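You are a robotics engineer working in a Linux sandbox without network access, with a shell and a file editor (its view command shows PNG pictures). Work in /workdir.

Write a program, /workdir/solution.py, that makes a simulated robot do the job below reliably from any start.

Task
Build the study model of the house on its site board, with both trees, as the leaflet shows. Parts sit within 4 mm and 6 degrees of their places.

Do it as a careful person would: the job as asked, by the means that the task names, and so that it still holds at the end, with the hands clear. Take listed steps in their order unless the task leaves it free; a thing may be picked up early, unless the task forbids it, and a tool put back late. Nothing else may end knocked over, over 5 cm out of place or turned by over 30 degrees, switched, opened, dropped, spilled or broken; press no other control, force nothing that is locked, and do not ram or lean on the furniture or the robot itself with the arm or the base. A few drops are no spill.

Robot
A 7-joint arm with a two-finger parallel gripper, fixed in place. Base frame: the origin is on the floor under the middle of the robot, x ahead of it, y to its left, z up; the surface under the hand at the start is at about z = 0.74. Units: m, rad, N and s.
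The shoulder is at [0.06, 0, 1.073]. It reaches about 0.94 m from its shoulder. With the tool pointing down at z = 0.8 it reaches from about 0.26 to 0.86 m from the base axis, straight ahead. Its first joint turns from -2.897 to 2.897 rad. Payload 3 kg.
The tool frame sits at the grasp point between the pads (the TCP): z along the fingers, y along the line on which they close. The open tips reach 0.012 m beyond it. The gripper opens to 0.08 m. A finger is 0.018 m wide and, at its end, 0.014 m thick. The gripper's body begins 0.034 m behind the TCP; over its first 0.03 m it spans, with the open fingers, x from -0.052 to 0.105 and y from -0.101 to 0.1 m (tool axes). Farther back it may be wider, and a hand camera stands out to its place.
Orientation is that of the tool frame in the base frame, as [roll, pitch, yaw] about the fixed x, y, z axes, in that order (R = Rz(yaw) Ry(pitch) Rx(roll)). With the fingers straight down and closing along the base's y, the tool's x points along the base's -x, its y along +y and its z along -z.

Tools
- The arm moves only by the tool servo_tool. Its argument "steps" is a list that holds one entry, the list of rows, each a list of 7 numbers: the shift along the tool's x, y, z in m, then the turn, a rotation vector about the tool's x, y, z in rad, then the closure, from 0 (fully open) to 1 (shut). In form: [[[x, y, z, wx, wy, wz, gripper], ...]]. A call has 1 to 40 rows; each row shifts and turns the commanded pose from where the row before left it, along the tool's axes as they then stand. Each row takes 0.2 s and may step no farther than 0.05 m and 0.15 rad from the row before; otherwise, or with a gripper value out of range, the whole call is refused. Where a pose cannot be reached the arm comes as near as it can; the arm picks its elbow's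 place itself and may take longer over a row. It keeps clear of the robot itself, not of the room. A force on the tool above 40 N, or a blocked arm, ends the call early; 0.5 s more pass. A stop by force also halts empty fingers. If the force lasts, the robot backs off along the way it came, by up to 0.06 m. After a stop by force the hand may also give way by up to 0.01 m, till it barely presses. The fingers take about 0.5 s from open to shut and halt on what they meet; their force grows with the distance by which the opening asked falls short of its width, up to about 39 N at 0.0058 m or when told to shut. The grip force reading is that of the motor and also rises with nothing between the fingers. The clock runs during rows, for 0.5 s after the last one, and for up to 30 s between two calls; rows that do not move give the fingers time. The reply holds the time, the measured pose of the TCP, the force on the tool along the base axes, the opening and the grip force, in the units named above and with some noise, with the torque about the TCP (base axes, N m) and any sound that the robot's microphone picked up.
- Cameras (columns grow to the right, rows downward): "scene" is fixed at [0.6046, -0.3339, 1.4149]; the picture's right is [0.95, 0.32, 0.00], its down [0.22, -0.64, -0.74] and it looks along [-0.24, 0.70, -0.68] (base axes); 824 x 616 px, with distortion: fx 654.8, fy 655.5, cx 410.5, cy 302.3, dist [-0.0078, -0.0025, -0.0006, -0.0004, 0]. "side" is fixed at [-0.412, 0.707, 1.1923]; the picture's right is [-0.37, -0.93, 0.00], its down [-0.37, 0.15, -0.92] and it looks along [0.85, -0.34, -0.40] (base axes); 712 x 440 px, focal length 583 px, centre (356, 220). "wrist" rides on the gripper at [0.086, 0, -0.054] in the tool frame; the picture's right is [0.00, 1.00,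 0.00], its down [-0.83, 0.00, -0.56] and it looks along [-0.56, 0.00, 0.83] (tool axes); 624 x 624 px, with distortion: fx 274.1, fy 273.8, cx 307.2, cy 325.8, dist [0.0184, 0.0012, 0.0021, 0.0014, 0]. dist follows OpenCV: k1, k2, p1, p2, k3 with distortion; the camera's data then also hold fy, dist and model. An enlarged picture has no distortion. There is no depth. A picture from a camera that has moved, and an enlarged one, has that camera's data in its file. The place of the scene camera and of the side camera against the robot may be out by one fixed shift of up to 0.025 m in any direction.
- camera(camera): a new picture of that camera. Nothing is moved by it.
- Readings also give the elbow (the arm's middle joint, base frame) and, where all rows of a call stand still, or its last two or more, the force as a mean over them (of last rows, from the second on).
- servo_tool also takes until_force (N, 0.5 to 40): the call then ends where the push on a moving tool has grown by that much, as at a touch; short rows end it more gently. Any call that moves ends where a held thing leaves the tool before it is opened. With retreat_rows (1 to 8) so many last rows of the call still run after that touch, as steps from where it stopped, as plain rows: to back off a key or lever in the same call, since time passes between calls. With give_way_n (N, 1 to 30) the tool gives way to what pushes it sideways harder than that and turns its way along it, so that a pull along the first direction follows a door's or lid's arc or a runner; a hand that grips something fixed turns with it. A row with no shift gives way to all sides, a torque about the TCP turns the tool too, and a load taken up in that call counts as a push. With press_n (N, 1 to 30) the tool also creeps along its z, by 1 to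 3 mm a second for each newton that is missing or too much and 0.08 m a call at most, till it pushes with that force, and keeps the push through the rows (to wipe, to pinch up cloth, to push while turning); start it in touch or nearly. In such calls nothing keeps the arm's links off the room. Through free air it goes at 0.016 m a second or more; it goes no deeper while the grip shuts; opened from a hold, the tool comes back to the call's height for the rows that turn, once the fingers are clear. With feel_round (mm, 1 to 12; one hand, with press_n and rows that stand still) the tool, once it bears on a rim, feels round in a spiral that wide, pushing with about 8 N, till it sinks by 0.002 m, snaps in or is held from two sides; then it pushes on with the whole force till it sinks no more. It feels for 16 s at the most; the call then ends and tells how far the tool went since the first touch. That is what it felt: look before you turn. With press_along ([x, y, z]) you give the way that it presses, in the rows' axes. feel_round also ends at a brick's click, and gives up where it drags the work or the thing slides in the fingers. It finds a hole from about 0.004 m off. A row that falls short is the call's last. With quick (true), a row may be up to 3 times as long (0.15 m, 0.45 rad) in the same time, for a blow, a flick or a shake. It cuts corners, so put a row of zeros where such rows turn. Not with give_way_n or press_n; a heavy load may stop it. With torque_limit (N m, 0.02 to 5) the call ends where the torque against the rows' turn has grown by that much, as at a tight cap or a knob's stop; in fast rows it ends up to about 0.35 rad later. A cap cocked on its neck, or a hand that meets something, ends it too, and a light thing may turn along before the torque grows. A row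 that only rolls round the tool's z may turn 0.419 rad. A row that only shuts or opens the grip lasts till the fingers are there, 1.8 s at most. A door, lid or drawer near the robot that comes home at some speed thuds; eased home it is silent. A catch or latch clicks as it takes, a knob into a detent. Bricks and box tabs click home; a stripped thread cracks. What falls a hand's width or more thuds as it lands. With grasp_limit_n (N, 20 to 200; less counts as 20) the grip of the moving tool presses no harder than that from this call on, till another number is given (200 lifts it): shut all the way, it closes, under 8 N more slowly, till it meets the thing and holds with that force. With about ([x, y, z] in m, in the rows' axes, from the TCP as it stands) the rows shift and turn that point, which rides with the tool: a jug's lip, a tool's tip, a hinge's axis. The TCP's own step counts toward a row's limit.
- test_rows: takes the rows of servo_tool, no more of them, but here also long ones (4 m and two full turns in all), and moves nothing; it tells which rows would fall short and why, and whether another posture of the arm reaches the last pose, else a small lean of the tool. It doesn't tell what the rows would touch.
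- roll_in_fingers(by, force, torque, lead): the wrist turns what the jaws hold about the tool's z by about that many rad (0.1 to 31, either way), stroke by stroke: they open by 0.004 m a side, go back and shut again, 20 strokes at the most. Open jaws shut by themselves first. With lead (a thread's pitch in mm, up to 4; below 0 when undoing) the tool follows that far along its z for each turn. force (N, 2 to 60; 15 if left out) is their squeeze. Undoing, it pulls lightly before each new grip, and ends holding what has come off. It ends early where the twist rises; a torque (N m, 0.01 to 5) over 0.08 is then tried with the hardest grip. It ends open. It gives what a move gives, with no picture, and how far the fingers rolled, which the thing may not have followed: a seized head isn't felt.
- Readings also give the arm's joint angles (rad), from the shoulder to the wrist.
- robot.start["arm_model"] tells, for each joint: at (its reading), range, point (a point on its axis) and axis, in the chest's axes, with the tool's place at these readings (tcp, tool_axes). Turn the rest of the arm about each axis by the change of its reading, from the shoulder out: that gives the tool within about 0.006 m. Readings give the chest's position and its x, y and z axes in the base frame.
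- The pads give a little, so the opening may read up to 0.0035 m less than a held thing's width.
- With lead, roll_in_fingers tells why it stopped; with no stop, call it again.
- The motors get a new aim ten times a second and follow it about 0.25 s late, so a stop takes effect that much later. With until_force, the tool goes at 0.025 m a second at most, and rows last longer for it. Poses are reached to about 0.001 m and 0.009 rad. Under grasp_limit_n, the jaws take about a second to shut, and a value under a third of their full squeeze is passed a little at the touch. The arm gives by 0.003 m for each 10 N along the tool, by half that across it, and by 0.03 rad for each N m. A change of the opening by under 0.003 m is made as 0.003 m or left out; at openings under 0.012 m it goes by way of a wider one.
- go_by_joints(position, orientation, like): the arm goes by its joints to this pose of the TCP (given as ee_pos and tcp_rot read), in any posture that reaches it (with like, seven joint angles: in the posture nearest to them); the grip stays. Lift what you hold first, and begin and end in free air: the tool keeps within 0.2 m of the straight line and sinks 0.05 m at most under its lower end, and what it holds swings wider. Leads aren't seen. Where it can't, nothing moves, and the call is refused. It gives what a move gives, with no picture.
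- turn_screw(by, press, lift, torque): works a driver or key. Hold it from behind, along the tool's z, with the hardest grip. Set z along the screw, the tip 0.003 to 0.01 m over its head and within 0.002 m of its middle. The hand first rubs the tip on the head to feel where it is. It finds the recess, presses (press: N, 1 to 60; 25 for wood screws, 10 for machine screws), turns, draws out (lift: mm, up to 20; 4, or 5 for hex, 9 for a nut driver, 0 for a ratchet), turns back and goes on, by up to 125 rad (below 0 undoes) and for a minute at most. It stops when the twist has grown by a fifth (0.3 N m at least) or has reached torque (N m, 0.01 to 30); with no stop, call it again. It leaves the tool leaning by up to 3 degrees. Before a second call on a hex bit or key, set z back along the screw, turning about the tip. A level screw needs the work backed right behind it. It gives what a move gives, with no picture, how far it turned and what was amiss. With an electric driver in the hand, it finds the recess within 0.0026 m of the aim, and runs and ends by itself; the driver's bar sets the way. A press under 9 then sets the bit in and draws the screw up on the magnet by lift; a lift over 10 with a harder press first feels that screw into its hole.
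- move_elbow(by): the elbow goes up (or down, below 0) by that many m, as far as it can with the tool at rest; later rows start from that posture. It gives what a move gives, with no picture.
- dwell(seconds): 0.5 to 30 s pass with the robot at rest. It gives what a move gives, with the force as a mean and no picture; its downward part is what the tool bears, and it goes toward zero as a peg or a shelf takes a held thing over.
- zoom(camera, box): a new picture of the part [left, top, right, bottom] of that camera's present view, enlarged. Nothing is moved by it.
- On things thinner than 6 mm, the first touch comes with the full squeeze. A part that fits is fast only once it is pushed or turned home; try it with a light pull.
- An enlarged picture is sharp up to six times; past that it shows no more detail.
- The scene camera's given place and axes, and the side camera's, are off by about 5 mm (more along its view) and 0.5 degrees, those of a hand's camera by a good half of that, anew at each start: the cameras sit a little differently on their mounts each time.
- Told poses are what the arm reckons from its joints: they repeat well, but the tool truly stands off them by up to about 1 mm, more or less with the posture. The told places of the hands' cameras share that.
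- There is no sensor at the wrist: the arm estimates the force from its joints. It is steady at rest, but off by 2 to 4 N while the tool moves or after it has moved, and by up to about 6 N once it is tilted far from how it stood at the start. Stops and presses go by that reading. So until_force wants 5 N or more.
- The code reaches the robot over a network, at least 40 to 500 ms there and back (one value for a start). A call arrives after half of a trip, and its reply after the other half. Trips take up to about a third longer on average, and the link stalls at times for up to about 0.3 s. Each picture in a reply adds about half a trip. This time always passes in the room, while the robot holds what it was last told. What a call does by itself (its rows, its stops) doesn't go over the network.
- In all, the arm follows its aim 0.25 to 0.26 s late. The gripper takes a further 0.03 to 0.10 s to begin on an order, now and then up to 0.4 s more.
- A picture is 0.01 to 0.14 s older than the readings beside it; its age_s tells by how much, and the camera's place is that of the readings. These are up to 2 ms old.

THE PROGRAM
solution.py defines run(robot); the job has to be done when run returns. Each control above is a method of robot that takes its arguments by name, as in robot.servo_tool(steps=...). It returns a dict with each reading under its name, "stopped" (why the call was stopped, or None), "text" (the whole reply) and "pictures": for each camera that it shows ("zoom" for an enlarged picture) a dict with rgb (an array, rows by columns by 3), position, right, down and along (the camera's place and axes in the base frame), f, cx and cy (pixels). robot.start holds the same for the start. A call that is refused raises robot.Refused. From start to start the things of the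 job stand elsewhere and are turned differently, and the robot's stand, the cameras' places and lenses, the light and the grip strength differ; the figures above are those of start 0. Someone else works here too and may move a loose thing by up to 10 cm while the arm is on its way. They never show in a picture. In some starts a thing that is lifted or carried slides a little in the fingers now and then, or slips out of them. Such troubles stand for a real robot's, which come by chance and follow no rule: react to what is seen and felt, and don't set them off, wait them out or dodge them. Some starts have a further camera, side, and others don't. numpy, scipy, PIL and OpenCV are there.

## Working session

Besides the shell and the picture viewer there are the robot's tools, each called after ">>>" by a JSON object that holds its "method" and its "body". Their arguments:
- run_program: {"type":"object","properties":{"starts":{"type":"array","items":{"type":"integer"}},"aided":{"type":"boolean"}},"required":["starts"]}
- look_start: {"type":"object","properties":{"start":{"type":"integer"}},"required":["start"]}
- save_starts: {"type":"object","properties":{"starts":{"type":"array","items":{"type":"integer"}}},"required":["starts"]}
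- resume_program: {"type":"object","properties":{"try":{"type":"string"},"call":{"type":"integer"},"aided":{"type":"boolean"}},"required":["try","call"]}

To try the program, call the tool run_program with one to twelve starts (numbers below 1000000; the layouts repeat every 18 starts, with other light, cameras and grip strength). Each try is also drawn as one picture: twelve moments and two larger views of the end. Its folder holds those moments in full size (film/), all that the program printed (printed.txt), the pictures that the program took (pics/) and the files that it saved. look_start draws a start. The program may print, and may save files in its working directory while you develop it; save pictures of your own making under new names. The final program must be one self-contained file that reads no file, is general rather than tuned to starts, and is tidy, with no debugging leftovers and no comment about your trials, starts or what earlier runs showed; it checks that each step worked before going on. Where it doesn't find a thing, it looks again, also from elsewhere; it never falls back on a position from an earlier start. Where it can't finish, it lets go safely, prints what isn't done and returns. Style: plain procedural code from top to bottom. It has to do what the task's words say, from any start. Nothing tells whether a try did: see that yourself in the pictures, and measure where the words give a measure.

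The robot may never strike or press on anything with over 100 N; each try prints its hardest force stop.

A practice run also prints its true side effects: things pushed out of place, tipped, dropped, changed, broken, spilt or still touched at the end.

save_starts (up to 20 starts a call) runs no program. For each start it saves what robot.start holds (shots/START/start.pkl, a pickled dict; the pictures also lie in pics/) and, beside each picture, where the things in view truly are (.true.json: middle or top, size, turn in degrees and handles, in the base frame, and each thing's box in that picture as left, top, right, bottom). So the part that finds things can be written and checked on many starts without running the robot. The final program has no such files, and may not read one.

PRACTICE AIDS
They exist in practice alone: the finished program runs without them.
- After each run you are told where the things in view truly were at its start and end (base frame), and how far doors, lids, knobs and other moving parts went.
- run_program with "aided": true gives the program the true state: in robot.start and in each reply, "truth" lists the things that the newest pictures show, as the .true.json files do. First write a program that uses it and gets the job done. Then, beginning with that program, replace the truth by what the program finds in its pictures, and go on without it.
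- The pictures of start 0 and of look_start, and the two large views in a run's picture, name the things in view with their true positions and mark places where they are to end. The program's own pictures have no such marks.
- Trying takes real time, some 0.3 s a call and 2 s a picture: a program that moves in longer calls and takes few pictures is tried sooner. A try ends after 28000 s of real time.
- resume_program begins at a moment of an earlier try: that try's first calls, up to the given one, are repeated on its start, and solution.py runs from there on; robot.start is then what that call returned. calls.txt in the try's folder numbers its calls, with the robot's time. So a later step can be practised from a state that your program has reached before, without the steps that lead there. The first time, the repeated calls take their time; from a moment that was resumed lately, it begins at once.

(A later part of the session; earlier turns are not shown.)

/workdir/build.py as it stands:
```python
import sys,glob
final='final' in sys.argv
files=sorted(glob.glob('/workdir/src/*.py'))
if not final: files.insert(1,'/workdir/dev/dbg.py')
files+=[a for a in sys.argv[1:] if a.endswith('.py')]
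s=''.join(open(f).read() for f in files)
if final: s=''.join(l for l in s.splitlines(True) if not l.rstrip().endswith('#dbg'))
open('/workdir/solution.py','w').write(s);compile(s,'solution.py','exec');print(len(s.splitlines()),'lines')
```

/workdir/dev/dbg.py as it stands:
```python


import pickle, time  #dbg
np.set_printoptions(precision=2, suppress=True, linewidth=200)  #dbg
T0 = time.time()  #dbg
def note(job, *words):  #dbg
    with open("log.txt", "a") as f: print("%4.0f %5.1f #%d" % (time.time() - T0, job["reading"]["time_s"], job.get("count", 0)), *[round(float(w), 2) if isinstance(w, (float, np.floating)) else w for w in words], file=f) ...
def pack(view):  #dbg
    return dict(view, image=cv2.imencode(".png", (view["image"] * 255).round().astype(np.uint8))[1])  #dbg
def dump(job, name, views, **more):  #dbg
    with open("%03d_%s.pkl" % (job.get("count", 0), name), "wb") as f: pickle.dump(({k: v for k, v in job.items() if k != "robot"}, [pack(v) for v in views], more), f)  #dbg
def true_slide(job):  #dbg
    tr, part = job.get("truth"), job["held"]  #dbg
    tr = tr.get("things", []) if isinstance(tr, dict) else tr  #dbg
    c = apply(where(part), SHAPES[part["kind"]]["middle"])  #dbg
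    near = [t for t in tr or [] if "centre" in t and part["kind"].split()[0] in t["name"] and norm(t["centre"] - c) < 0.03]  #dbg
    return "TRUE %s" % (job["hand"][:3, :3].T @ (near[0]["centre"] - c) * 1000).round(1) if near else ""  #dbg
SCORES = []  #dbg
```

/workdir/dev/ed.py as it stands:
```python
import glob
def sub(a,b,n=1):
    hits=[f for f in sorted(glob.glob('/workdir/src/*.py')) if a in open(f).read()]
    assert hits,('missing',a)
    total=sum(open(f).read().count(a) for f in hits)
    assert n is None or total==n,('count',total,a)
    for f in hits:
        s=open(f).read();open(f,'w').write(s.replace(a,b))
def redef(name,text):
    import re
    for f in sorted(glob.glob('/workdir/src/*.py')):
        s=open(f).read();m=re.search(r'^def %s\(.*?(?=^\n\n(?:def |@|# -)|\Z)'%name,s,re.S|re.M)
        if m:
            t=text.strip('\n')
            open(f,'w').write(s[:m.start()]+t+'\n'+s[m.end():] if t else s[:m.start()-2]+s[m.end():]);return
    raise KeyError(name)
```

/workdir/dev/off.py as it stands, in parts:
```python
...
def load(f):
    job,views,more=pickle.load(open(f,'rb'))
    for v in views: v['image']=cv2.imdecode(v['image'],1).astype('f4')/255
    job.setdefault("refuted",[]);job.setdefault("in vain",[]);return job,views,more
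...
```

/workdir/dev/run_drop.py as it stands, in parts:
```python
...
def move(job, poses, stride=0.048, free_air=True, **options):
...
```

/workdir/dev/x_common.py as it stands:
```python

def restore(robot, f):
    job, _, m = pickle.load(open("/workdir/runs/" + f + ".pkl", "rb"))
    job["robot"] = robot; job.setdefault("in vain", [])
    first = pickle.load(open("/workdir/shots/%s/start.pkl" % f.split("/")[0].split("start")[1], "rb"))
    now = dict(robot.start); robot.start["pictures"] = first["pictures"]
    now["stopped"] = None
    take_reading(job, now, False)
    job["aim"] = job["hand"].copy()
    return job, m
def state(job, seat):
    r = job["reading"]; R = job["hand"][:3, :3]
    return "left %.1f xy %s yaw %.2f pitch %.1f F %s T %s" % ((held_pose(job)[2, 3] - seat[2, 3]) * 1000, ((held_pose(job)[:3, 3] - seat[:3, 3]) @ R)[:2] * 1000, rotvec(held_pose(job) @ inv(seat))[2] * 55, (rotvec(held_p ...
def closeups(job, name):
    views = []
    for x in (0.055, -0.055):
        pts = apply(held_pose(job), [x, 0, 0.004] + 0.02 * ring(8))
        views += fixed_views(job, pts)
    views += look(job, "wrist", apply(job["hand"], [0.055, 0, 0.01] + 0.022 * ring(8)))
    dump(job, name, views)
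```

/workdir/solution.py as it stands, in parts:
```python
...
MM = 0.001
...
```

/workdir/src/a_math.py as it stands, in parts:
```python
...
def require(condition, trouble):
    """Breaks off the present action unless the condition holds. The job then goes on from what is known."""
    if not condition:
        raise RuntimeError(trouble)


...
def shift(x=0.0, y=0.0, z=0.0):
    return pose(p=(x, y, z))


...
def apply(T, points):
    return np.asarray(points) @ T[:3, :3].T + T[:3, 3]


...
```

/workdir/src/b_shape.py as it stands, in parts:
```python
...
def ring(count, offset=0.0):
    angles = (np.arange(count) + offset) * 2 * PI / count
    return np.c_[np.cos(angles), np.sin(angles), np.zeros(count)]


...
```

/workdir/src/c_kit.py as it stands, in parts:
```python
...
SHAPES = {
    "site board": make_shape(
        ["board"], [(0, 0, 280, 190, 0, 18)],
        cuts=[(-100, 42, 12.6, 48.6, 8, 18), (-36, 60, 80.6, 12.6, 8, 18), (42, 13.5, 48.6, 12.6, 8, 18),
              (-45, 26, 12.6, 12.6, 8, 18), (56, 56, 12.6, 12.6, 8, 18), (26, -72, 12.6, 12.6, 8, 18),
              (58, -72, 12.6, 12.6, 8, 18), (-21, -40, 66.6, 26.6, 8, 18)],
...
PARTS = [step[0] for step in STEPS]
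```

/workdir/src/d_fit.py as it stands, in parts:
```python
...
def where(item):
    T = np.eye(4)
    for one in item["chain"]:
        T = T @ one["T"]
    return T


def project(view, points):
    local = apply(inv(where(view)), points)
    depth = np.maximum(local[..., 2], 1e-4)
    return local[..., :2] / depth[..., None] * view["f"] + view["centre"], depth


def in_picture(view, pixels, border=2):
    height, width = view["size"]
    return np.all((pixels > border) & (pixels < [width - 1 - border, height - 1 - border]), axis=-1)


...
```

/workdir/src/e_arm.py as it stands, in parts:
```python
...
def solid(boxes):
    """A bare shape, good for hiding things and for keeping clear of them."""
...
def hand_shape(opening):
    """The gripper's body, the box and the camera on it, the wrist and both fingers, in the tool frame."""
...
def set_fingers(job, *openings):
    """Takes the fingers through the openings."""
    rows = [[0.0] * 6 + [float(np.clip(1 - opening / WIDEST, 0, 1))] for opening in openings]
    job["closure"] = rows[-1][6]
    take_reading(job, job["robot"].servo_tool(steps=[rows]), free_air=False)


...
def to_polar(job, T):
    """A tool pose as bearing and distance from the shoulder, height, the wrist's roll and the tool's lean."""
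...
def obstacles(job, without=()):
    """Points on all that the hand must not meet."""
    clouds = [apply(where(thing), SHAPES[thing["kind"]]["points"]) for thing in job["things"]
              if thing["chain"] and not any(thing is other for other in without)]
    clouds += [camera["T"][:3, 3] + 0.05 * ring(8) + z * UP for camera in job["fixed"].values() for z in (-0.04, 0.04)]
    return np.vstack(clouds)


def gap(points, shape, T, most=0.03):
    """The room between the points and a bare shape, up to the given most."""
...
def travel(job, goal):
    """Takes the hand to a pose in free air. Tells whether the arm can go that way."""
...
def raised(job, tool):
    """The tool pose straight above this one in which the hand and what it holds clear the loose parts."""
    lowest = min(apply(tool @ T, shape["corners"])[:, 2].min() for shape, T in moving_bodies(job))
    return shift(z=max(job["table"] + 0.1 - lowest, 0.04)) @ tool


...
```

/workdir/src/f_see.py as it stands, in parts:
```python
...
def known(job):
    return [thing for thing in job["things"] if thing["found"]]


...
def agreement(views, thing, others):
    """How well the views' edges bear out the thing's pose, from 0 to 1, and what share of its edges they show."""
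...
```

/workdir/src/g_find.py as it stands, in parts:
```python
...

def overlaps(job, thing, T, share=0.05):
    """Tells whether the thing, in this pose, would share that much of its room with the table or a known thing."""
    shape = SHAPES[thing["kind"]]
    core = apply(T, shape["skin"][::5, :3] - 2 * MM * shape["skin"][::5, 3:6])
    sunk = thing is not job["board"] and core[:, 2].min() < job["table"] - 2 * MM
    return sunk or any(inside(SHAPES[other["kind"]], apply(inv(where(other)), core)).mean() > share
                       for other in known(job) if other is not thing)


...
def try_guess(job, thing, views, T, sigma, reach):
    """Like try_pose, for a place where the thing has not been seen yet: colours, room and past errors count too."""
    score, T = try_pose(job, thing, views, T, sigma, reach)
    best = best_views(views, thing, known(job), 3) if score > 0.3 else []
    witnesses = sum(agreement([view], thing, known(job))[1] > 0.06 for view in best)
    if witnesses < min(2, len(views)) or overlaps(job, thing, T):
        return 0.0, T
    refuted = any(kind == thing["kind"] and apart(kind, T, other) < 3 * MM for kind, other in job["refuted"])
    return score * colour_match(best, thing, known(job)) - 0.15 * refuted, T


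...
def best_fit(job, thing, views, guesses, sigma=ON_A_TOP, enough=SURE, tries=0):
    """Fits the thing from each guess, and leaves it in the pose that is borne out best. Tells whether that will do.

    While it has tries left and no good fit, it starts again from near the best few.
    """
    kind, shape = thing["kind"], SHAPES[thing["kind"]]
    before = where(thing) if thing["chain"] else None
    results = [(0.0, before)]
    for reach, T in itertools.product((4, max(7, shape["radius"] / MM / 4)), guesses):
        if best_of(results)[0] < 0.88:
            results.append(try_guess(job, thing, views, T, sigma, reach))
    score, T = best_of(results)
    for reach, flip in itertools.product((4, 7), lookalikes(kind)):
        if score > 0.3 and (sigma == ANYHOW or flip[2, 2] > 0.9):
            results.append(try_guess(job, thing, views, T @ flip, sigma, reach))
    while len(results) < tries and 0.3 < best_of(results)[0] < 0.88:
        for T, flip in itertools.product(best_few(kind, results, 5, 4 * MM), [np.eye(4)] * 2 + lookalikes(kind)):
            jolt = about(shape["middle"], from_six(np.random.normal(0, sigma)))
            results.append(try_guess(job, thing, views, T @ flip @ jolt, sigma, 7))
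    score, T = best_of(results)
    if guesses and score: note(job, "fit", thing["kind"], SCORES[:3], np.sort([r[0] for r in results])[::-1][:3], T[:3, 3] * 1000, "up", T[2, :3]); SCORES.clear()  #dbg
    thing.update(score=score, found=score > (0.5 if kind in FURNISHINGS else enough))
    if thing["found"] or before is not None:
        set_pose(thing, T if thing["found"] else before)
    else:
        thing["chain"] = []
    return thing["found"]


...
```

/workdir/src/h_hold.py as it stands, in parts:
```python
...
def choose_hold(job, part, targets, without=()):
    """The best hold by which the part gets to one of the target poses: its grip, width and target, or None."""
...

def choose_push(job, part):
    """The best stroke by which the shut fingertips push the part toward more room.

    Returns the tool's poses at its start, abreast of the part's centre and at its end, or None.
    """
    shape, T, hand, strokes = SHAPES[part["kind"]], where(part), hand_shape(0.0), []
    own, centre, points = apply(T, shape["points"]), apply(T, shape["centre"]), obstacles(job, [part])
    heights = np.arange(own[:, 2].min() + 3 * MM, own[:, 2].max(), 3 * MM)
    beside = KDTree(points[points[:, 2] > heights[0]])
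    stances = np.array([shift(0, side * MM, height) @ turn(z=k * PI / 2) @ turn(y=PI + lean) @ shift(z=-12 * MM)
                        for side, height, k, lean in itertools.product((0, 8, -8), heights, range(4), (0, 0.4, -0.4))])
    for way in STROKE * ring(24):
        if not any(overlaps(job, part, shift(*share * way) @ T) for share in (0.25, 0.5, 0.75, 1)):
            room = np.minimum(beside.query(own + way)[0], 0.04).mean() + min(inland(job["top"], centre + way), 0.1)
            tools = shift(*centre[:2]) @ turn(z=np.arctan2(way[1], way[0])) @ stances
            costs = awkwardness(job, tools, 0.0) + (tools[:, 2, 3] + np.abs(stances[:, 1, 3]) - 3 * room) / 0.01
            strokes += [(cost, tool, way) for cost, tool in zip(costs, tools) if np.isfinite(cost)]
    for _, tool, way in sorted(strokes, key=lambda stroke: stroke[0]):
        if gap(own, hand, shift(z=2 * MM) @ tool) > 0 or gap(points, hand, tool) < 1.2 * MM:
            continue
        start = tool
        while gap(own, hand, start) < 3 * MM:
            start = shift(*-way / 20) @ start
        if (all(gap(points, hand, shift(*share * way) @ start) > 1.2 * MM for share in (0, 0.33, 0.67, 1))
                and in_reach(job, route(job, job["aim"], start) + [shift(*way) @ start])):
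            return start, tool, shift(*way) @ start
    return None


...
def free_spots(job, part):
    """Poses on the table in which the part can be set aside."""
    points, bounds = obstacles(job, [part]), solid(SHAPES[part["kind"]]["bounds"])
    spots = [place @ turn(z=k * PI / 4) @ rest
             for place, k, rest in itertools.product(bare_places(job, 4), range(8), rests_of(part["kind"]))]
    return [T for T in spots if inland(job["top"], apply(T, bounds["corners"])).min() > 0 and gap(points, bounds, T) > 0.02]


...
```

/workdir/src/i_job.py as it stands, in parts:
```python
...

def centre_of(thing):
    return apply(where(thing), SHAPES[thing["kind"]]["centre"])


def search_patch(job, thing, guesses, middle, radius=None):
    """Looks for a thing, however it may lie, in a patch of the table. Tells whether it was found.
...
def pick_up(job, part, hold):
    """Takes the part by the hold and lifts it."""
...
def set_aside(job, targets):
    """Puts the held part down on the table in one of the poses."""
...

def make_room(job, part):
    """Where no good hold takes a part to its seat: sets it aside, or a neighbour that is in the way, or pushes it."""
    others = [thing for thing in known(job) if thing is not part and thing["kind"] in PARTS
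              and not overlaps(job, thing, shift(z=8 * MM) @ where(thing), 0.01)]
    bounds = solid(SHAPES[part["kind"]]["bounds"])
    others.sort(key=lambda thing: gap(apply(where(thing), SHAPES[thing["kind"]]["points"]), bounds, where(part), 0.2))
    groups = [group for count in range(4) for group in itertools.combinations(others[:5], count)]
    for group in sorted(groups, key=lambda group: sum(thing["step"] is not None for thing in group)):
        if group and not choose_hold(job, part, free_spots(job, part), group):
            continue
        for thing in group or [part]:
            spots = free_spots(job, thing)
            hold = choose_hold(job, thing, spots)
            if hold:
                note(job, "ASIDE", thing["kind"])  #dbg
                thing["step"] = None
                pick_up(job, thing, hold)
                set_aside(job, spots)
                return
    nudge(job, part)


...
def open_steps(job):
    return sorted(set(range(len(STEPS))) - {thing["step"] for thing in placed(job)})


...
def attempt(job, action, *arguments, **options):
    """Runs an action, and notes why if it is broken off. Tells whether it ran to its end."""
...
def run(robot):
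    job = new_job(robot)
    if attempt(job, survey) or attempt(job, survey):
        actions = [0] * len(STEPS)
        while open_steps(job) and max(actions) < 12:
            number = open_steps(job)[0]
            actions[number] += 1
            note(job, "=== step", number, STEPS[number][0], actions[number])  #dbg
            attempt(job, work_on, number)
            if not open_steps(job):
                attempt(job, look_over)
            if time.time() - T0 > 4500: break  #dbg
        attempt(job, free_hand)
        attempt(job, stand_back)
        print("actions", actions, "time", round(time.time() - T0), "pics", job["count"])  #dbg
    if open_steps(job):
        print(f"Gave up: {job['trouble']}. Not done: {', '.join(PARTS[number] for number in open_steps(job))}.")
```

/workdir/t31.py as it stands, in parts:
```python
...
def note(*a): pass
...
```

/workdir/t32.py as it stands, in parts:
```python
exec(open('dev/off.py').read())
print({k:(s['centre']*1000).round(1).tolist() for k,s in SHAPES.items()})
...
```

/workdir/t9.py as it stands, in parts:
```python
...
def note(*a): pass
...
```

View /tmp/o.png

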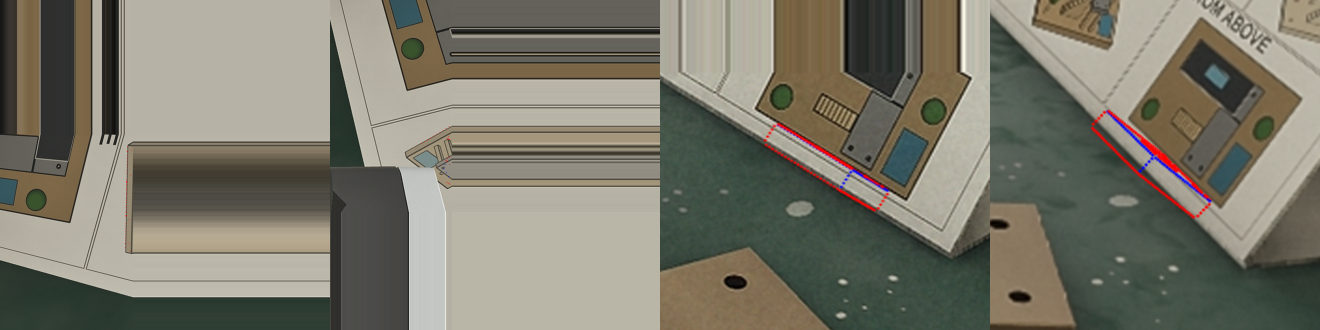

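```bash
cd /workdir; python3 - <<'E'
exec(open('/workdir/dev/ed.py').read())
sub('''    witnesses = sum(agreement([view], thing, known(job))[1] > 0.06 for view in best)
''','''    witnesses = sum(agreement([view], thing, known(job))[1] > 0.06 for view in best
                    if in_picture(view, project(view, centre_of(thing))[0]))
''')
redef('centre_of','')
sub('''def overlaps(job, thing, T, share=0.05):''','''def centre_of(thing):
    return apply(where(thing), SHAPES[thing["kind"]]["centre"])


def overlaps(job, thing, T, share=0.025):''')
sub('shape["skin"][::5, :3] - 2 * MM * shape["skin"][::5, 3:6]','shape["skin"][::2, :3] - 2 * MM * shape["skin"][::2, 3:6]')
sub('''            results.append(try_guess(job, thing, views, T @ flip, sigma, reach))
''','''            results.append(try_guess(job, thing, views, T @ flip, sigma, reach))
''')
E
grep -n "def centre_of" -A3 src/*.py; cat > dev/x_nudge.py <<'E'

def run(robot):
    f = {True: "036_start50/075_skip"}
    here = np.array(robot.start["ee_pos"])
    f = min(("036_start50/075_skip", "036_start49/284_skip", "036_start42/467_skip", "036_start52/236_skip"), key=lambda f: norm(pickle.load(open("/workdir/runs/" + f + ".pkl", "rb"))[0]["hand"][:3, 3] - here))
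    job, m = restore(robot, f)
    number = m["number"]; job["refuted"] = []
    for t in job["things"]:
        if t["kind"] == PARTS[number] and t["step"] is None and t["found"]: t["step"] = 99 if 0 else 16 + (number == 16) * -1
    for k in range(7):
        if number not in open_steps(job): break
        n = min(x for x in open_steps(job) if x == number or k > 0 and any(t["kind"] == PARTS[x] and t.get("stood aside") for t in job["things"]))
        note(job, "=== step", n, k)
        attempt(job, work_on, n)
    print("open", open_steps(job), job["trouble"])
E
python3 build.py dev/x_common.py dev/x_nudge.py; ./callof 036_start50 "no hold on"; ./callof 036_start49 "no hold on the tree"; ./callof 036_start42 "no hold on"; ls shots | tr '\n' ' '
```

```text
src/g_find.py:11:def centre_of(thing):
src/g_find.py-12-    return apply(where(thing), SHAPES[thing["kind"]]["centre"])
src/g_find.py-13-
src/g_find.py-14-
2015 lines
036_start50 #75 SETBACK the hand finds no hold on th -> 214 369.5 s servo_tool;
036_start49 #284 SETBACK the hand finds no hold on t -> 928 1279.7 s go_by_joints;
036_start42 #467 SETBACK the hand finds no hold on t -> 1673 2097.0 s servo_tool;
0 1 10 11 12 13 14 15 16 17 18 19 2 20 21 22 23 24 25 26 27 28 29 3 30 31 32 33 34 35 36 37 38 4 40 41 46 47 5 55 56 57 58 59 6 60 61 62 63 64 65 66 67 68 69 7 70 71 72 73 74 75 8 9 
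```

>>> {"method": "save_starts", "body": {"starts": [42,49,50]}}

```text
shots/42: start.pkl, pics/000_scene.true.json, pics/000_wrist.true.json, pics/000_side.true.json
shots/49: start.pkl, pics/000_scene.true.json, pics/000_wrist.true.json, pics/000_side.true.json
shots/50: start.pkl, pics/000_scene.true.json, pics/000_wrist.true.json, pics/000_side.true.json
```

>>> {"method": "resume_program", "body": {"try": "036_start50", "call": 214, "aided": true}}

```text
start 50: the program ran to its end; ended at 734 s after 190 calls; force stops 0; side effects: none; picture: runs/038_start50/film.png
truly, at the start (base frame, m): site board middle [0.456, 0.357, 0.749], turned -45.0 degrees; window wall middle [0.274, 0.678, 0.778], turned -31.0 degrees; red wall middle [0.202, 0.64, 0.778], turned -31.0 degrees; blue wall middle [0.238, 0.536, 0.778], turned -31.0 degrees; model column middle [0.696, 0.254, 0.782], turned -27.0 degrees; model column middle [0.741, 0.231, 0.782], turned -27.0 degrees; model column middle [0.721, 0.303, 0.782], turned -27.0 degrees; model column middle [0.766, 0.28, 0.782], turned -27.0 degrees; model staircase middle [0.86, 0.226, 0.778], turned 150.0 degrees; long floor slab middle [0.651, 0.141, 0.746], turned -38.0 degrees; terrace slab middle [0.078, 0.513, 0.746], turned -135.0 degrees; notched wall middle [0.274, 0.597, 0.772], turned -31.0 degrees; notched wall middle [0.166, 0.579, 0.772], turned -31.0 degrees; roof beam middle [0.295, 0.301, 0.748], turned 122.0 degrees; roof beam middle [0.416, 0.155, 0.748], turned -24.0 degrees; roof slab middle [0.558, 0.037, 0.757], turned -46.0 degrees
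truly, at the end (base frame, m): site board middle [0.456, 0.357, 0.749], turned -45.0 degrees; window wall middle [0.473, 0.425, 0.78], turned 135.0 degrees; red wall middle [0.415, 0.457, 0.78], turned -135.0 degrees; blue wall middle [0.496, 0.337, 0.78], turned -45.0 degrees; model column middle [0.696, 0.254, 0.782], turned -27.0 degrees; model column middle [0.741, 0.231, 0.782], turned -27.0 degrees; model column middle [0.721, 0.303, 0.782], turned -27.0 degrees; model column middle [0.766, 0.28, 0.782], turned -27.0 degrees; model staircase middle [0.86, 0.226, 0.778], turned 150.0 degrees; long floor slab middle [0.651, 0.141, 0.746], turned -38.0 degrees; terrace slab middle [0.078, 0.513, 0.746], turned -135.0 degrees; notched wall middle [0.275, 0.597, 0.772], turned -32.0 degrees; notched wall middle [0.166, 0.579, 0.772], turned -31.0 degrees; roof beam middle [0.295, 0.301, 0.748], turned 122.0 degrees; roof beam middle [0.416, 0.155, 0.748], turned -24.0 degrees; roof slab middle [0.558, 0.037, 0.757], turned -46.0 degrees
open [3, 4, 5, 6, 7, 8, 9, 10, 11, 12, 13, 14, 15, 16] the arm fell short
```

```bash
cd /workdir; ./lg 038_start50 | grep -vE "settle|gauge|grip|closed|confirm" | cut -c1-170 | uniq | head -60
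```

```text
#75 === step 2 0
#81 fit window wall [0.63, 0.63, 0.62] [0.94 0.53 0.53] [276.11 683.18 770.05] up [-0. -0.92 -0.39]
#81 NO HOLD window wall (2, 0) 0 0
#81 NO HOLD window wall (192, 0) 0 0
#81 NUDGE window wall [269.04 670.32 769.31] [291.54 709.29 769.31] [1.27 0.7 0.77 0.22 -0. -0. ]
#81 === step 2 1
#87 fit window wall [0.77, 0.75, 0.69] [0.94 0.47 0.47] [285.4 702.5 745.94] up [0. -1. -0.]
#87 NO HOLD window wall (2, 801) 0 0
#87 NO HOLD window wall (192, 801) 801 0
#87 NUDGE window wall [344.07 685.74 754.64] [312.25 717.55 754.64] [1.18 0.74 0.75 -2.75 -0. -0. ]
#87 === step 2 2
#93 fit window wall [0.77, 0.73, 0.72] [0.96 0.5 0.5 ] [256.55 735.01 745.76] up [0. 1. 0.]
#93 NO HOLD window wall (2, 194) 0 0
#93 short: 9 row 6, 7 (row 6: the arm is stretched; short by 0.007 m and 0.035 rad; another posture of the arm reaches the last pose)
#93 hold window wall 186 2 25.05 at [31.34 10.46 32. ] w 64.0 pick [0.8 -1.08 0. -0.26] put [0.71 0.08 0. -0.26]
#93 ASIDE window wall
#96 follow window wall 1.0 [0.51 0.19 0.43 0.12 0.08 -1.43]
#96 hold window wall 1 12 19.73 at [31.01 10.43 32. ] w 64.0 pick [0.8 -1.09 0. -0.26] put [0.42 -1.78 0. -0.26]
#97 lower 4.4 left -0.1 4.0:-0.4,-0.5,4.4 F-2 5.2:-0.4,-0.6,4.5 F0 6.4:-0.7,-0.7,4.5 F3
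#98 follow window wall 0.99 [-1.44 -0.07 0.01 -0.13 0.09 0.03]
#98 === step 2 3
#98 NO HOLD window wall (2, 1036) 0 0
#98 hold window wall 4 1 16.88 at [18.69 11.19 32. ] w 64.0 pick [0.42 -1.82 0. 0.79] put [0.67 0.09 0. -0.79]
#98 ASIDE window wall
#101 follow window wall 1.0 [-0.2 -0.08 0.14 0.67 -0.03 -0.36]
#101 hold window wall 1 4 11.25 at [18.13 10.85 32. ] w 64.0 pick [0.42 -1.82 -0. 0.79] put [0.57 0.14 0. -0.79]
#102 SETBACK the arm fell short
#102 === step 2 4
#102 short: 7 row 3, 4, 5, 6, 7 (row 3: joint 6 at its end (1 is at the shoulder); short by 0.046 m and 0.0 rad; another posture of the arm reaches the last pose)
#102 hold window wall 1 8 11.26 at [18. 10.89 31.85] w 64.0 pick [0.58 0.13 0. -0.79] put [0.67 0.09 -0. -0.79]
#103 lower 3.95 left 0.55 3.9:-0.1,-0.8,3.4 F-2
#104 follow window wall 0.96 [-0.09 0.36 0.01 -1.94 1.7 1.03]
#104 hold window wall 4 4 6.62 at [36.44 0. 63.96] w 12.0 pick [0.68 -1.53 0. -0.91] put [0.59 1.52 0. 0.65]
#104 hold window wall 1 1 6.58 at [38.18 0. 62.69] w 12.0 pick [0.68 -1.53 0. -0.78] put [0.44 1.2 -0. 0.79]
#104 ASIDE window wall
#107 follow window wall 0.99 [-0. 0.38 0.06 3.89 2.06 -0.73]
#107 hold window wall 1 1 2.57 at [38.24 0. 62.82] w 12.0 pick [0.68 -1.53 -0. -0.78] put [0.44 1.2 0. 0.78]
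#108 lower 4.06 left 0.26 4.0:0.0,0.1,3.8 F-0 5.0:0.0,0.1,3.8 F4 6.1:-0.1,0.1,3.8 F7
#109 follow window wall 0.99 [-0.37 0.52 0.18 -0.03 1.34 -6.75]
#109 === step 2 5
#109 HOME [0.01 -0.46 0.69 2.52 0.33 1.01 -0.86] [0.82 -0.35 -0.08 2.53 -0.04 0.96 -0.57]
#109 hold window wall 1 1 0.04 at [-0. 0. 62.] w 12.0 pick [0.43 -1.85 -0. -0. ] put [0.59 -1.56 -0. 0. ]
#112 follow window wall 0.99 [0.08 0.47 -0.22 -0.56 1.52 0.89]
#112 hold window wall 1 2 0.21 at [0.21 -0. 61.72] w 12.0 pick [0.43 -1.85 -0. -0.01] put [0.59 -1.56 -0. -0. ]
#116 lower 15.51 left -0.19 4.0:0.1,0.3,3.7 F-2 6.3:0.2,0.2,6.5 F-1 8.5:0.4,0.2,8.9 F-1 10.8:0.2,0.0,11.2 F-2 13.0:0.0,0.0,13.1 F-2 15.3:0.0,0.0,15.5 F-2 17.5:-0.3,0.0,15
```

>>> {"method": "resume_program", "body": {"try": "036_start49", "call": 928}}

```text
start 49: the program ran to its end; ended at 1636 s after 208 calls; force stops 0; side effects: none; picture: runs/039_start49/film.png
truly, at the start (base frame, m): site board middle [0.383, 0.428, 0.749], turned 135.0 degrees; window wall middle [0.262, 0.697, 0.778], turned -42.0 degrees; red wall middle [0.183, 0.673, 0.778], turned -42.0 degrees; blue wall middle [0.199, 0.565, 0.778], turned -42.0 degrees; model column middle [0.537, 0.236, 0.782], turned -45.0 degrees; model column middle [0.572, 0.201, 0.782], turned -45.0 degrees; model column middle [0.576, 0.275, 0.782], turned -45.0 degrees; model column middle [0.611, 0.24, 0.782], turned -45.0 degrees; model staircase middle [0.652, 0.135, 0.778], turned -147.0 degrees; long floor slab middle [0.532, 0.088, 0.746], turned 128.0 degrees; terrace slab middle [0.06, 0.419, 0.746], turned -125.0 degrees; notched wall middle [0.246, 0.617, 0.772], turned -42.0 degrees; notched wall middle [0.137, 0.621, 0.772], turned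 -42.0 degrees; roof beam middle [0.226, 0.286, 0.748], turned -2.0 degrees; roof beam middle [0.389, 0.19, 0.748], turned -81.0 degrees; roof slab middle [0.479, 0.02, 0.757], turned -47.0 degrees
truly, at the end (base frame, m): site board middle [0.387, 0.432, 0.749], turned 133.0 degrees; window wall middle [0.367, 0.365, 0.78], turned -47.0 degrees; red wall middle [0.423, 0.33, 0.78], turned -137.0 degrees; blue wall middle [0.348, 0.454, 0.78], turned 133.0 degrees; model column middle [0.258, 0.518, 0.746], turned -55.0 degrees; model column middle [0.422, 0.5, 0.784], turned 42.0 degrees; model column middle [0.307, 0.435, 0.784], turned 43.0 degrees; model column middle [0.401, 0.524, 0.784], turned 132.0 degrees; model staircase middle [0.431, 0.444, 0.786], turned 132.0 degrees; long floor slab middle [0.532, 0.088, 0.746], turned 128.0 degrees; terrace slab middle [0.384, 0.489, 0.818], turned 131.0 degrees; notched wall middle [0.246, 0.617, 0.772], turned -42.0 degrees; notched wall middle [0.137, 0.621, 0.772], turned -42.0 degrees; roof beam middle [0.226, 0.286, 0.748], turned -2.0 degrees; roof beam middle [0.389, 0.19, 0.748], turned -81.0 degrees; roof slab middle [0.479, 0.02, 0.757], turned -47.0 degrees
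open [3, 8, 10, 11, 12, 13, 14] the hand finds no hold on the tree
```

>>> {"method": "resume_program", "body": {"try": "036_start42", "call": 1673}}

```text
start 42: the program ran to its end; ended at 2465 s after 180 calls; force stops 0; side effects: none; picture: runs/040_start42/film.png
truly, at the start (base frame, m): site board middle [0.456, 0.287, 0.749], turned -52.0 degrees; window wall middle [0.316, 0.574, 0.778], turned -74.0 degrees; red wall middle [0.237, 0.595, 0.778], turned -74.0 degrees; blue wall middle [0.194, 0.494, 0.778], turned -74.0 degrees; model column middle [0.635, 0.163, 0.782], turned -46.0 degrees; model column middle [0.669, 0.128, 0.782], turned -46.0 degrees; model column middle [0.674, 0.202, 0.782], turned -46.0 degrees; model column middle [0.709, 0.166, 0.782], turned -46.0 degrees; model staircase middle [0.77, 0.007, 0.778], turned -53.0 degrees; long floor slab middle [0.634, 0.011, 0.746], turned -41.0 degrees; terrace slab middle [0.112, 0.399, 0.746], turned -54.0 degrees; notched wall middle [0.261, 0.514, 0.772], turned -74.0 degrees; notched wall middle [0.17, 0.575, 0.772], turned -74.0 degrees; roof beam middle [0.258, 0.242, 0.748], turned -26.0 degrees; roof beam middle [0.401, 0.129, 0.748], turned -46.0 degrees; roof slab middle [0.569, -0.05, 0.757], turned -53.0 degrees
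truly, at the end (base frame, m): site board middle [0.457, 0.287, 0.749], turned -52.0 degrees; window wall middle [0.481, 0.353, 0.78], turned -52.0 degrees; red wall middle [0.427, 0.392, 0.78], turned -142.0 degrees; blue wall middle [0.493, 0.263, 0.78], turned 128.0 degrees; model column middle [0.449, 0.338, 0.784], turned -51.0 degrees; model column middle [0.436, 0.197, 0.784], turned -143.0 degrees; model column middle [0.416, 0.222, 0.784], turned 39.0 degrees; model column middle [0.535, 0.278, 0.784], turned 130.0 degrees; model staircase middle [0.412, 0.279, 0.786], turned -52.0 degrees; long floor slab middle [0.477, 0.329, 0.818], turned -52.0 degrees; terrace slab middle [0.454, 0.232, 0.818], turned -52.0 degrees; notched wall middle [0.437, 0.381, 0.843], turned -142.0 degrees; notched wall middle [0.505, 0.294, 0.843], turned -141.0 degrees; roof beam middle [0.483, 0.347, 0.868], turned 129.0 degrees; roof beam middle [0.459, 0.328, 0.868], turned -51.0 degrees; roof slab middle [0.471, 0.337, 0.882], turned -51.0 degrees
open [] the hand finds no hold on the tree
```

```bash
cd /workdir; for r in $(ls runs | tail -2); do echo == $r; ./lg $r | grep -vE "settle|gauge|grip|closed" | cut -c1-150 | uniq | head -45; done
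```

```text
== 039_start49
#284 === step 16 0
#284 HOME [0.3 -0.42 0.59 2.52 0.28 0.99 -0.82] [0.86 -0.35 0.06 2.52 0.02 0.96 -0.62]
#290 fit tree [0.7, 0.69, 0.65] [0.98 0. 0. ] [710.14 338.61 744.47] up [-0.91 -0.36 0.22]
#290 NO HOLD tree (24, 72) 12 0
#290 NO HOLD tree (288, 72) 32 0
#290 NUDGE tree [653.39 410.85 774.23] [675.89 371.88 774.23] [0.61 0.72 0.77 0.08 -0. -0.4 ]
#290 === step 7 1
#290 hold staircase 2 2 1.04 at [4.56 0. 57.15] w 26.0 pick [0.65 -0.63 0. -0. ] put [0.58 -1.43 0. -0. ]
#293 follow staircase 0.99 [0.07 0.14 0.01 -0.13 -3.26 -0.11]
#293 hold staircase 1 1 0.2 at [4.63 -0. 56.95] w 26.0 pick [0.65 -0.63 0. -0.01] put [0.58 -1.43 0. 0.01]
#297 lower 15.15 left 0.65 4.0:0.0,-0.4,4.0 F0 6.2:-0.2,-0.1,5.2 F3 8.4:0.2,-0.2,7.9 F-0 10.6:0.0,-0.2,10.7 F-0 12.8:-0.1,-0.1,12.0 F-0 15.0:-0.2,-0.1
#299 confirm 7 0.97 rival 0.96 1.71 [-0.09 -0.17 3.11]
#301 confirm 7 0.98 rival 0.98 1.11 [-0.13 -0.32 -0.63]
#301 === step 16 2
#307 fit tree [0.72, 0.64, 0.63] [0.96 0.01 0. ] [744.24 311.42 744.16] up [0.47 -0.86 0.22]
#307 NO HOLD tree (24, 48) 12 0
#307 NO HOLD tree (288, 48) 28 0
#307 NUDGE tree [673.37 379.53 753.88] [705.18 347.71 753.88] [0.55 0.72 0.75 -0.23 -0. -0. ]
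#307 === step 16 3
#313 fit tree [0.75, 0.68, 0.65] [0.95 0. 0. ] [773.28 284.33 744.1 ] up [-0.92 -0.32 0.22]
#313 NO HOLD tree (24, 54) 12 0
#313 NO HOLD tree (288, 54) 32 0
#313 NUDGE tree [702.96 353.01 754.16] [734.78 321.19 754.16] [0.5 0.73 0.75 -0.28 -0. -0. ]
#313 === step 16 4
#319 fit tree [0.74, 0.7, 0.69] [0.98 0. 0. ] [802.41 256.71 744.66] up [0.79 0.58 0.21]
#319 NO HOLD tree (24, 50) 12 0
#319 hold tree 28 1 7.94 at [4.72 2.73 58.72] w 36.0 pick [0.76 -1.96 0.1 -0.09] put [0.65 -2.93 0.26 -0.1 ]
#319 ASIDE tree
#322 follow tree 0.97 [-0.27 0.18 0.58 -0.02 0.01 0. ]
#325 hold tree 1 16 7.12 at [4.82 2.88 58.68] w 36.0 pick [0.52 -1.42 0.11 -0.09] put [0.56 0.15 0.26 -0.1 ]
#326 lower 3.84 left -0.36 3.8:0.1,0.0,3.8 F0 4.8:0.0,0.0,4.2 F2 5.8:0.0,0.0,4.2 F3
#327 follow tree 0.98 [-1.35 0.22 -0.01 -20.06 -20.43 -6.5 ]
#327 === step 16 5
#327 hold tree 4 32 4.29 at [2.75 2.75 61.89] w 36.0 pick [0.56 0.13 -0. 0.56] put [0.6 -2.38 0. -0.79]
#330 follow tree 0.98 [0.34 0.25 -0.04 -1.98 -2.86 -0.78]
#333 hold tree 1 18 2.87 at [3.01 2.94 61.82] w 36.0 pick [0.64 -2.06 -0. 0.56] put [0.6 -2.38 0. -0.79]
#337 lower 15.98 left 0.28 4.0:0.3,0.0,4.5 F1 6.3:0.2,0.0,6.8 F1 8.7:0.1,0.1,9.2 F0 11.0:0.1,0.1,11.7 F1 13.3:0.1,-0.1,13.5 F1 15.7:-0.2,0.2,15.7 F2 1
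#339 confirm 16 0.94 rival 0.97 0.91 [0.02 -0.07 -0.01]
#341 confirm 16 0.96 rival 0.95 1.45 [0.2 -0.15 -0.13]
== 040_start42
#467 === step 15 0
#473 fit tree [0.46, 0.42, 0.41] [0.98 0. 0. ] [558.28 291.47 762.53] up [0.53 -0.82 0.21]
#473 NO HOLD tree (24, 84) 18 0
#473 NO HOLD tree (288, 84) 50 0
#473 NUDGE tree [508.16 212.25 777.01] [539.98 244.07 777.01] [0.44 0.5 0.78 -1.91 -0. -0.4 ]
#473 === step 15 1
#479 fit tree [0.59, 0.52, 0.51] [0.98 0. 0. ] [588.83 317.23 758.21] up [0.87 0.4 0.29]
#479 NO HOLD tree (24, 100) 28 0
#479 NO HOLD tree (288, 100) 70 0
#479 NUDGE tree [546.14 234.68 776.47] [568.64 273.65 776.47] [0.45 0.54 0.78 -2.17 -0. -0.4 ]
#479 === step 15 2
#485 fit tree [0.69, 0.67, 0.63] [0.98 0. 0. ] [608.27 361.21 744.93] up [-0. -0.98 0.21]
#485 NO HOLD tree (24, 26) 4 0
#485 NO HOLD tree (288, 26) 26 0
#485 NUDGE tree [616.06 264.47 754.17] [604.41 307.94 754.17] [0.44 0.62 0.75 -2.96 -0. -0. ]
#485 === step 15 3
#491 fit tree [0.68, 0.64, 0.63] [0.99 0. 0. ] [592.19 398.03 744.9 ] up [0.95 0.22 0.22]
#491 follow notched wall 0.89 [-1.41 1.95 -0.11 0.36 0.34 4.73]
#491 NO HOLD tree (24, 30) 4 0
#491 NO HOLD tree (288, 30) 18 0
#491 NUDGE tree [605.52 301.22 754.75] [593.87 344.69 754.75] [0.5 0.62 0.75 -2.9 -0. -0. ]
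#491 === step 15 4
#497 fit tree [0.67, 0.59, 0.56] [0.95 0. 0. ] [590.23 436.74 745.22] up [-0.08 -0.97 0.21]
#497 follow notched wall 0.89 [-1.47 2. -0.1 0.3 0.39 5.37]
#497 NO HOLD tree (24, 36) 6 0
#497 hold tree 24 1 9.49 at [-1.41 -5.27 58.72] w 36.0 pick [0.65 -0.88 -0.17 0.08] put [0.63 0.17 -0.26 0.1 ]
#497 ASIDE tree
#500 follow tree 0.98 [0.19 0.68 -0.5 1.05 0.71 -0.17]
#503 hold tree 1 13 7.06 at [-1.54 -5.65 58.74] w 36.0 pick [0.64 -1.41 -0.17 0.09] put [0.5 -3.04 -0.26 0.1 ]
#504 lower 3.65 left -1.45 3.7:0.1,0.1,3.7 F2 4.7:-0.2,-0.1,4.6 F2 5.7:-0.3,-0.1,5.1 F3
#505 follow tree 0.97 [0.14 0.76 0.18 -1.77 14.8 -3.37]
#505 === step 15 5
#505 hold tree 1 1 4.21 at [-0. -3.35 62.36] w 36.0 pick [0.51 0.06 -0. 0.69] put [0.53 -1.3 -0. -0.65]
#507 board review 0.78 [0.62 0.56 -0. -0. 0. -0.05]
#508 follow tree 0.98 [-0.71 0.1 -0.42 -0.16 1.6 -0.35]
#511 hold tree 1 19 2.4 at [0.13 -3.83 61.99] w 36.0 pick [0.52 -0.15 -0. 0.69] put [0.54 -2.35 -0. -0.67]
#515 lower 14.76 left 0.26 4.0:0.0,-0.2,4.0 F1 6.1:-0.1,0.0,5.4 F1 8.3:0.2,-0.1,7.6 F0 10.4:-0.7,-0.1,9.9 F1 12.5:-0.5,-0.1,12.6 F1 14.6:-0.6,0.0,14.0
#517 confirm 15 0.95 rival 0.96 0.6 [0.04 -0.05 0.2 ]
#519 confirm 15 0.91 rival 0.89 1.92 [-0.01 -0.03 -0.15]
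```

```bash
cd /workdir; python3 - <<'E'
exec(open('/workdir/dev/ed.py').read())
sub('for way in STROKE * ring(24):','for way in STROKE * ring(48):')
sub('''                        for side, height, k, lean in itertools.product((0, 8, -8), heights, range(4), (0, 0.4, -0.4))])''',
'''                        for side in (-12, -6, 0, 6, 12) for height in heights
                        for k in range(4) for lean in (0, 0.4, -0.4)])''')
sub('max(actions) < 12','max(actions) < 18')
E
python3 t32.py | grep -v free | tail -n +2
```

```text
036_start48/222 column [781.15 186.66 745.94] axis [0.81 0.58 0.01] 4.7s
036_start49/103 column [261.23 520.17 746.26] axis [-0.82 -0.58 -0.  ] 3.1s
    [217.47 482.85 761.06] [27.39 35.7   0.  ] [ 1.26  0.51  0.76  1.91 -0.   -0.  ]
036_start49/284 tree [676.62 379.95 756.34] axis [-0.61  0.76  0.22] 2.0s
    [636.32 403.29 754.02] [ 31.82 -31.82   0.  ] [ 0.61  0.7   0.75 -0.17 -0.   -0.  ]
036_start50/075 window wall [290.36 707.36 757.97] axis [ 0.47  0.79 -0.4 ] 2.1s
    [268.99 670.34 772.18] [22.5  38.97  0.  ] [ 1.27  0.7   0.77  0.22 -0.   -0.  ]
036_start52/236 terrace slab [359.33 407.27 776.21] axis [-0.34  0.33  0.88] 19.9s
    [405.2  387.71 796.62] [-38.97  22.5    0.  ] [ 0.84  0.52  0.8  -0.2  -0.   -0.  ]
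036_start42/467 tree [533.62 244.09 774.49] axis [-0.46 -0.87  0.21] 24.0s
    [500.68 220.49 780.32] [35.7  27.39  0.  ] [ 0.46  0.49  0.78 -1.76 -0.   -0.4 ]
```

```bash
cd /workdir; python3 - <<'E'
exec(open('/workdir/dev/ed.py').read())
sub('def choose_push(job, part):','def choose_push(job, part, without=()):')
sub('''    own, centre, points = apply(T, shape["points"]), apply(T, shape["centre"]), obstacles(job, [part])''',
'''    own, centre, points = apply(T, SHAPES[part["kind"]]["points"]), centre_of(part), obstacles(job, [part, *without])''')
sub('''    shape, T, hand, strokes = SHAPES[part["kind"]], where(part), hand_shape(0.0), []''','''    T, hand, strokes = where(part), hand_shape(0.0), []''')
redef('make_room','''def move_aside(job, part):
    """Takes a part to a bare stretch of the table, if there is a hold for that. Tells whether there was."""
    spots = free_spots(job, part)
    hold = choose_hold(job, part, spots)
    if hold:
        note(job, "ASIDE", part["kind"])  #dbg
        part["step"] = None
        pick_up(job, part, hold)
        set_aside(job, spots)
    return hold is not None


def make_room(job, part):
    """Where no good hold takes a part to its seat: sets it aside, or a neighbour that is in the way, or pushes it."""
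    if move_aside(job, part):
        return
    others = [thing for thing in known(job) if thing is not part and thing["kind"] in PARTS
              and not overlaps(job, thing, shift(z=8 * MM) @ where(thing), 0.01)]
    bounds, spots = solid(SHAPES[part["kind"]]["bounds"]), free_spots(job, part)
    others.sort(key=lambda thing: gap(apply(where(thing), SHAPES[thing["kind"]]["points"]), bounds, where(part), 0.2))
    groups = [group for count in (1, 2, 3) for group in itertools.combinations(others[:5], count)]
    groups.sort(key=lambda group: sum(thing["step"] is not None for thing in group))
    for group in groups:
        if choose_hold(job, part, spots, group) and any(move_aside(job, thing) for thing in group):
            return
    stroke = choose_push(job, part)
    for group in () if stroke else groups:
        if choose_push(job, part, group) and any(move_aside(job, thing) for thing in group):
            return
    part["found"] = False
    job["refuted"].append((part["kind"], where(part)))
    require(stroke, f"the hand finds no hold on the {part['kind']}")
    push(job, *stroke)
''')
redef('nudge','''def push(job, start, middle, end):
    """Makes a stroke with the shut fingertips, and backs off."""
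    note(job, "NUDGE", start[:3, 3] * 1000, end[:3, 3] * 1000, to_polar(job, start))  #dbg
    ready = start @ shift(z=-0.035)
    job["in vain"].append(middle)
    set_fingers(job, 0.0)
    require(travel(job, raised(job, ready)), "the part is out of reach")
    move(job, [ready, start, end], until_force=10)
    move(job, [shift(*(start - end)[:3, 3] / 4) @ end])
''')
E
cat >> t32.py <<'E'
    if not s:
        def move_aside(job,x):
            h=choose_hold(job,x,free_spots(job,x));print('aside',x['kind'],bool(h));return bool(h)
        def note(*a): pass
        t0=time.time();make_room(job,t);print(time.time()-t0);break
E
python3 t32.py | grep -v free | tail -n +2; sed -i 's/ASIDE|NO HOLD/ASIDE|NUDGE|board review/' an; python3 build.py; (OMP_NUM_THREADS=1 python3 t9.py 0 2 3 4 5 6 7 8 > /tmp/s0.txt 2>&1 &  OMP_NUM_THREADS=1 python3 t9.py 9 10 11 12 13 14 15 16 17 1 > /tmp/s1.txt 2>&1 & ) ; sleep 500; cat /tmp/s0.txt /tmp/s1.txt
```

```text
036_start48/222 column [781.15 186.66 745.94] axis [0.81 0.58 0.01] 3.9s
aside column False
aside staircase True
72.02320504188538
1990 lines
0 50s top 0.80; leaflet e-1.0 s0.72; tree e2.2 s0.99
2 29s top 0.82; leaflet e-1.0 s0.72
3 31s top 0.80; leaflet e-1.0 s0.72; tree e1.6 s0.91
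4 45s top 0.76; leaflet e-1.0 s0.76; tree e1.7 s0.99
5 29s top 0.81; leaflet e-1.0 s0.72; tree e1.9 s0.96
Traceback (most recent call last):
  File "/workdir/t9.py", line 17, in <module>
    else: main()
          ~~~~^^
  File "/workdir/t9.py", line 5, in main
    job,V,_=load(f'dev/lab{s}.pkl');ref=[(t['kind'],where(t)) for t in known(job)];t0=time.time()
            ~~~~^^^^^^^^^^^^^^^^^^^
  File "<string>", line 14, in load
FileNotFoundError: [Errno 2] No such file or directory: 'dev/lab6.pkl'
Traceback (most recent call last):
  File "/workdir/t9.py", line 17, in <module>
    else: main()
          ~~~~^^
  File "/workdir/t9.py", line 5, in main
    job,V,_=load(f'dev/lab{s}.pkl');ref=[(t['kind'],where(t)) for t in known(job)];t0=time.time()
            ~~~~^^^^^^^^^^^^^^^^^^^
  File "<string>", line 14, in load
FileNotFoundError: [Errno 2] No such file or directory: 'dev/lab9.pkl'
```

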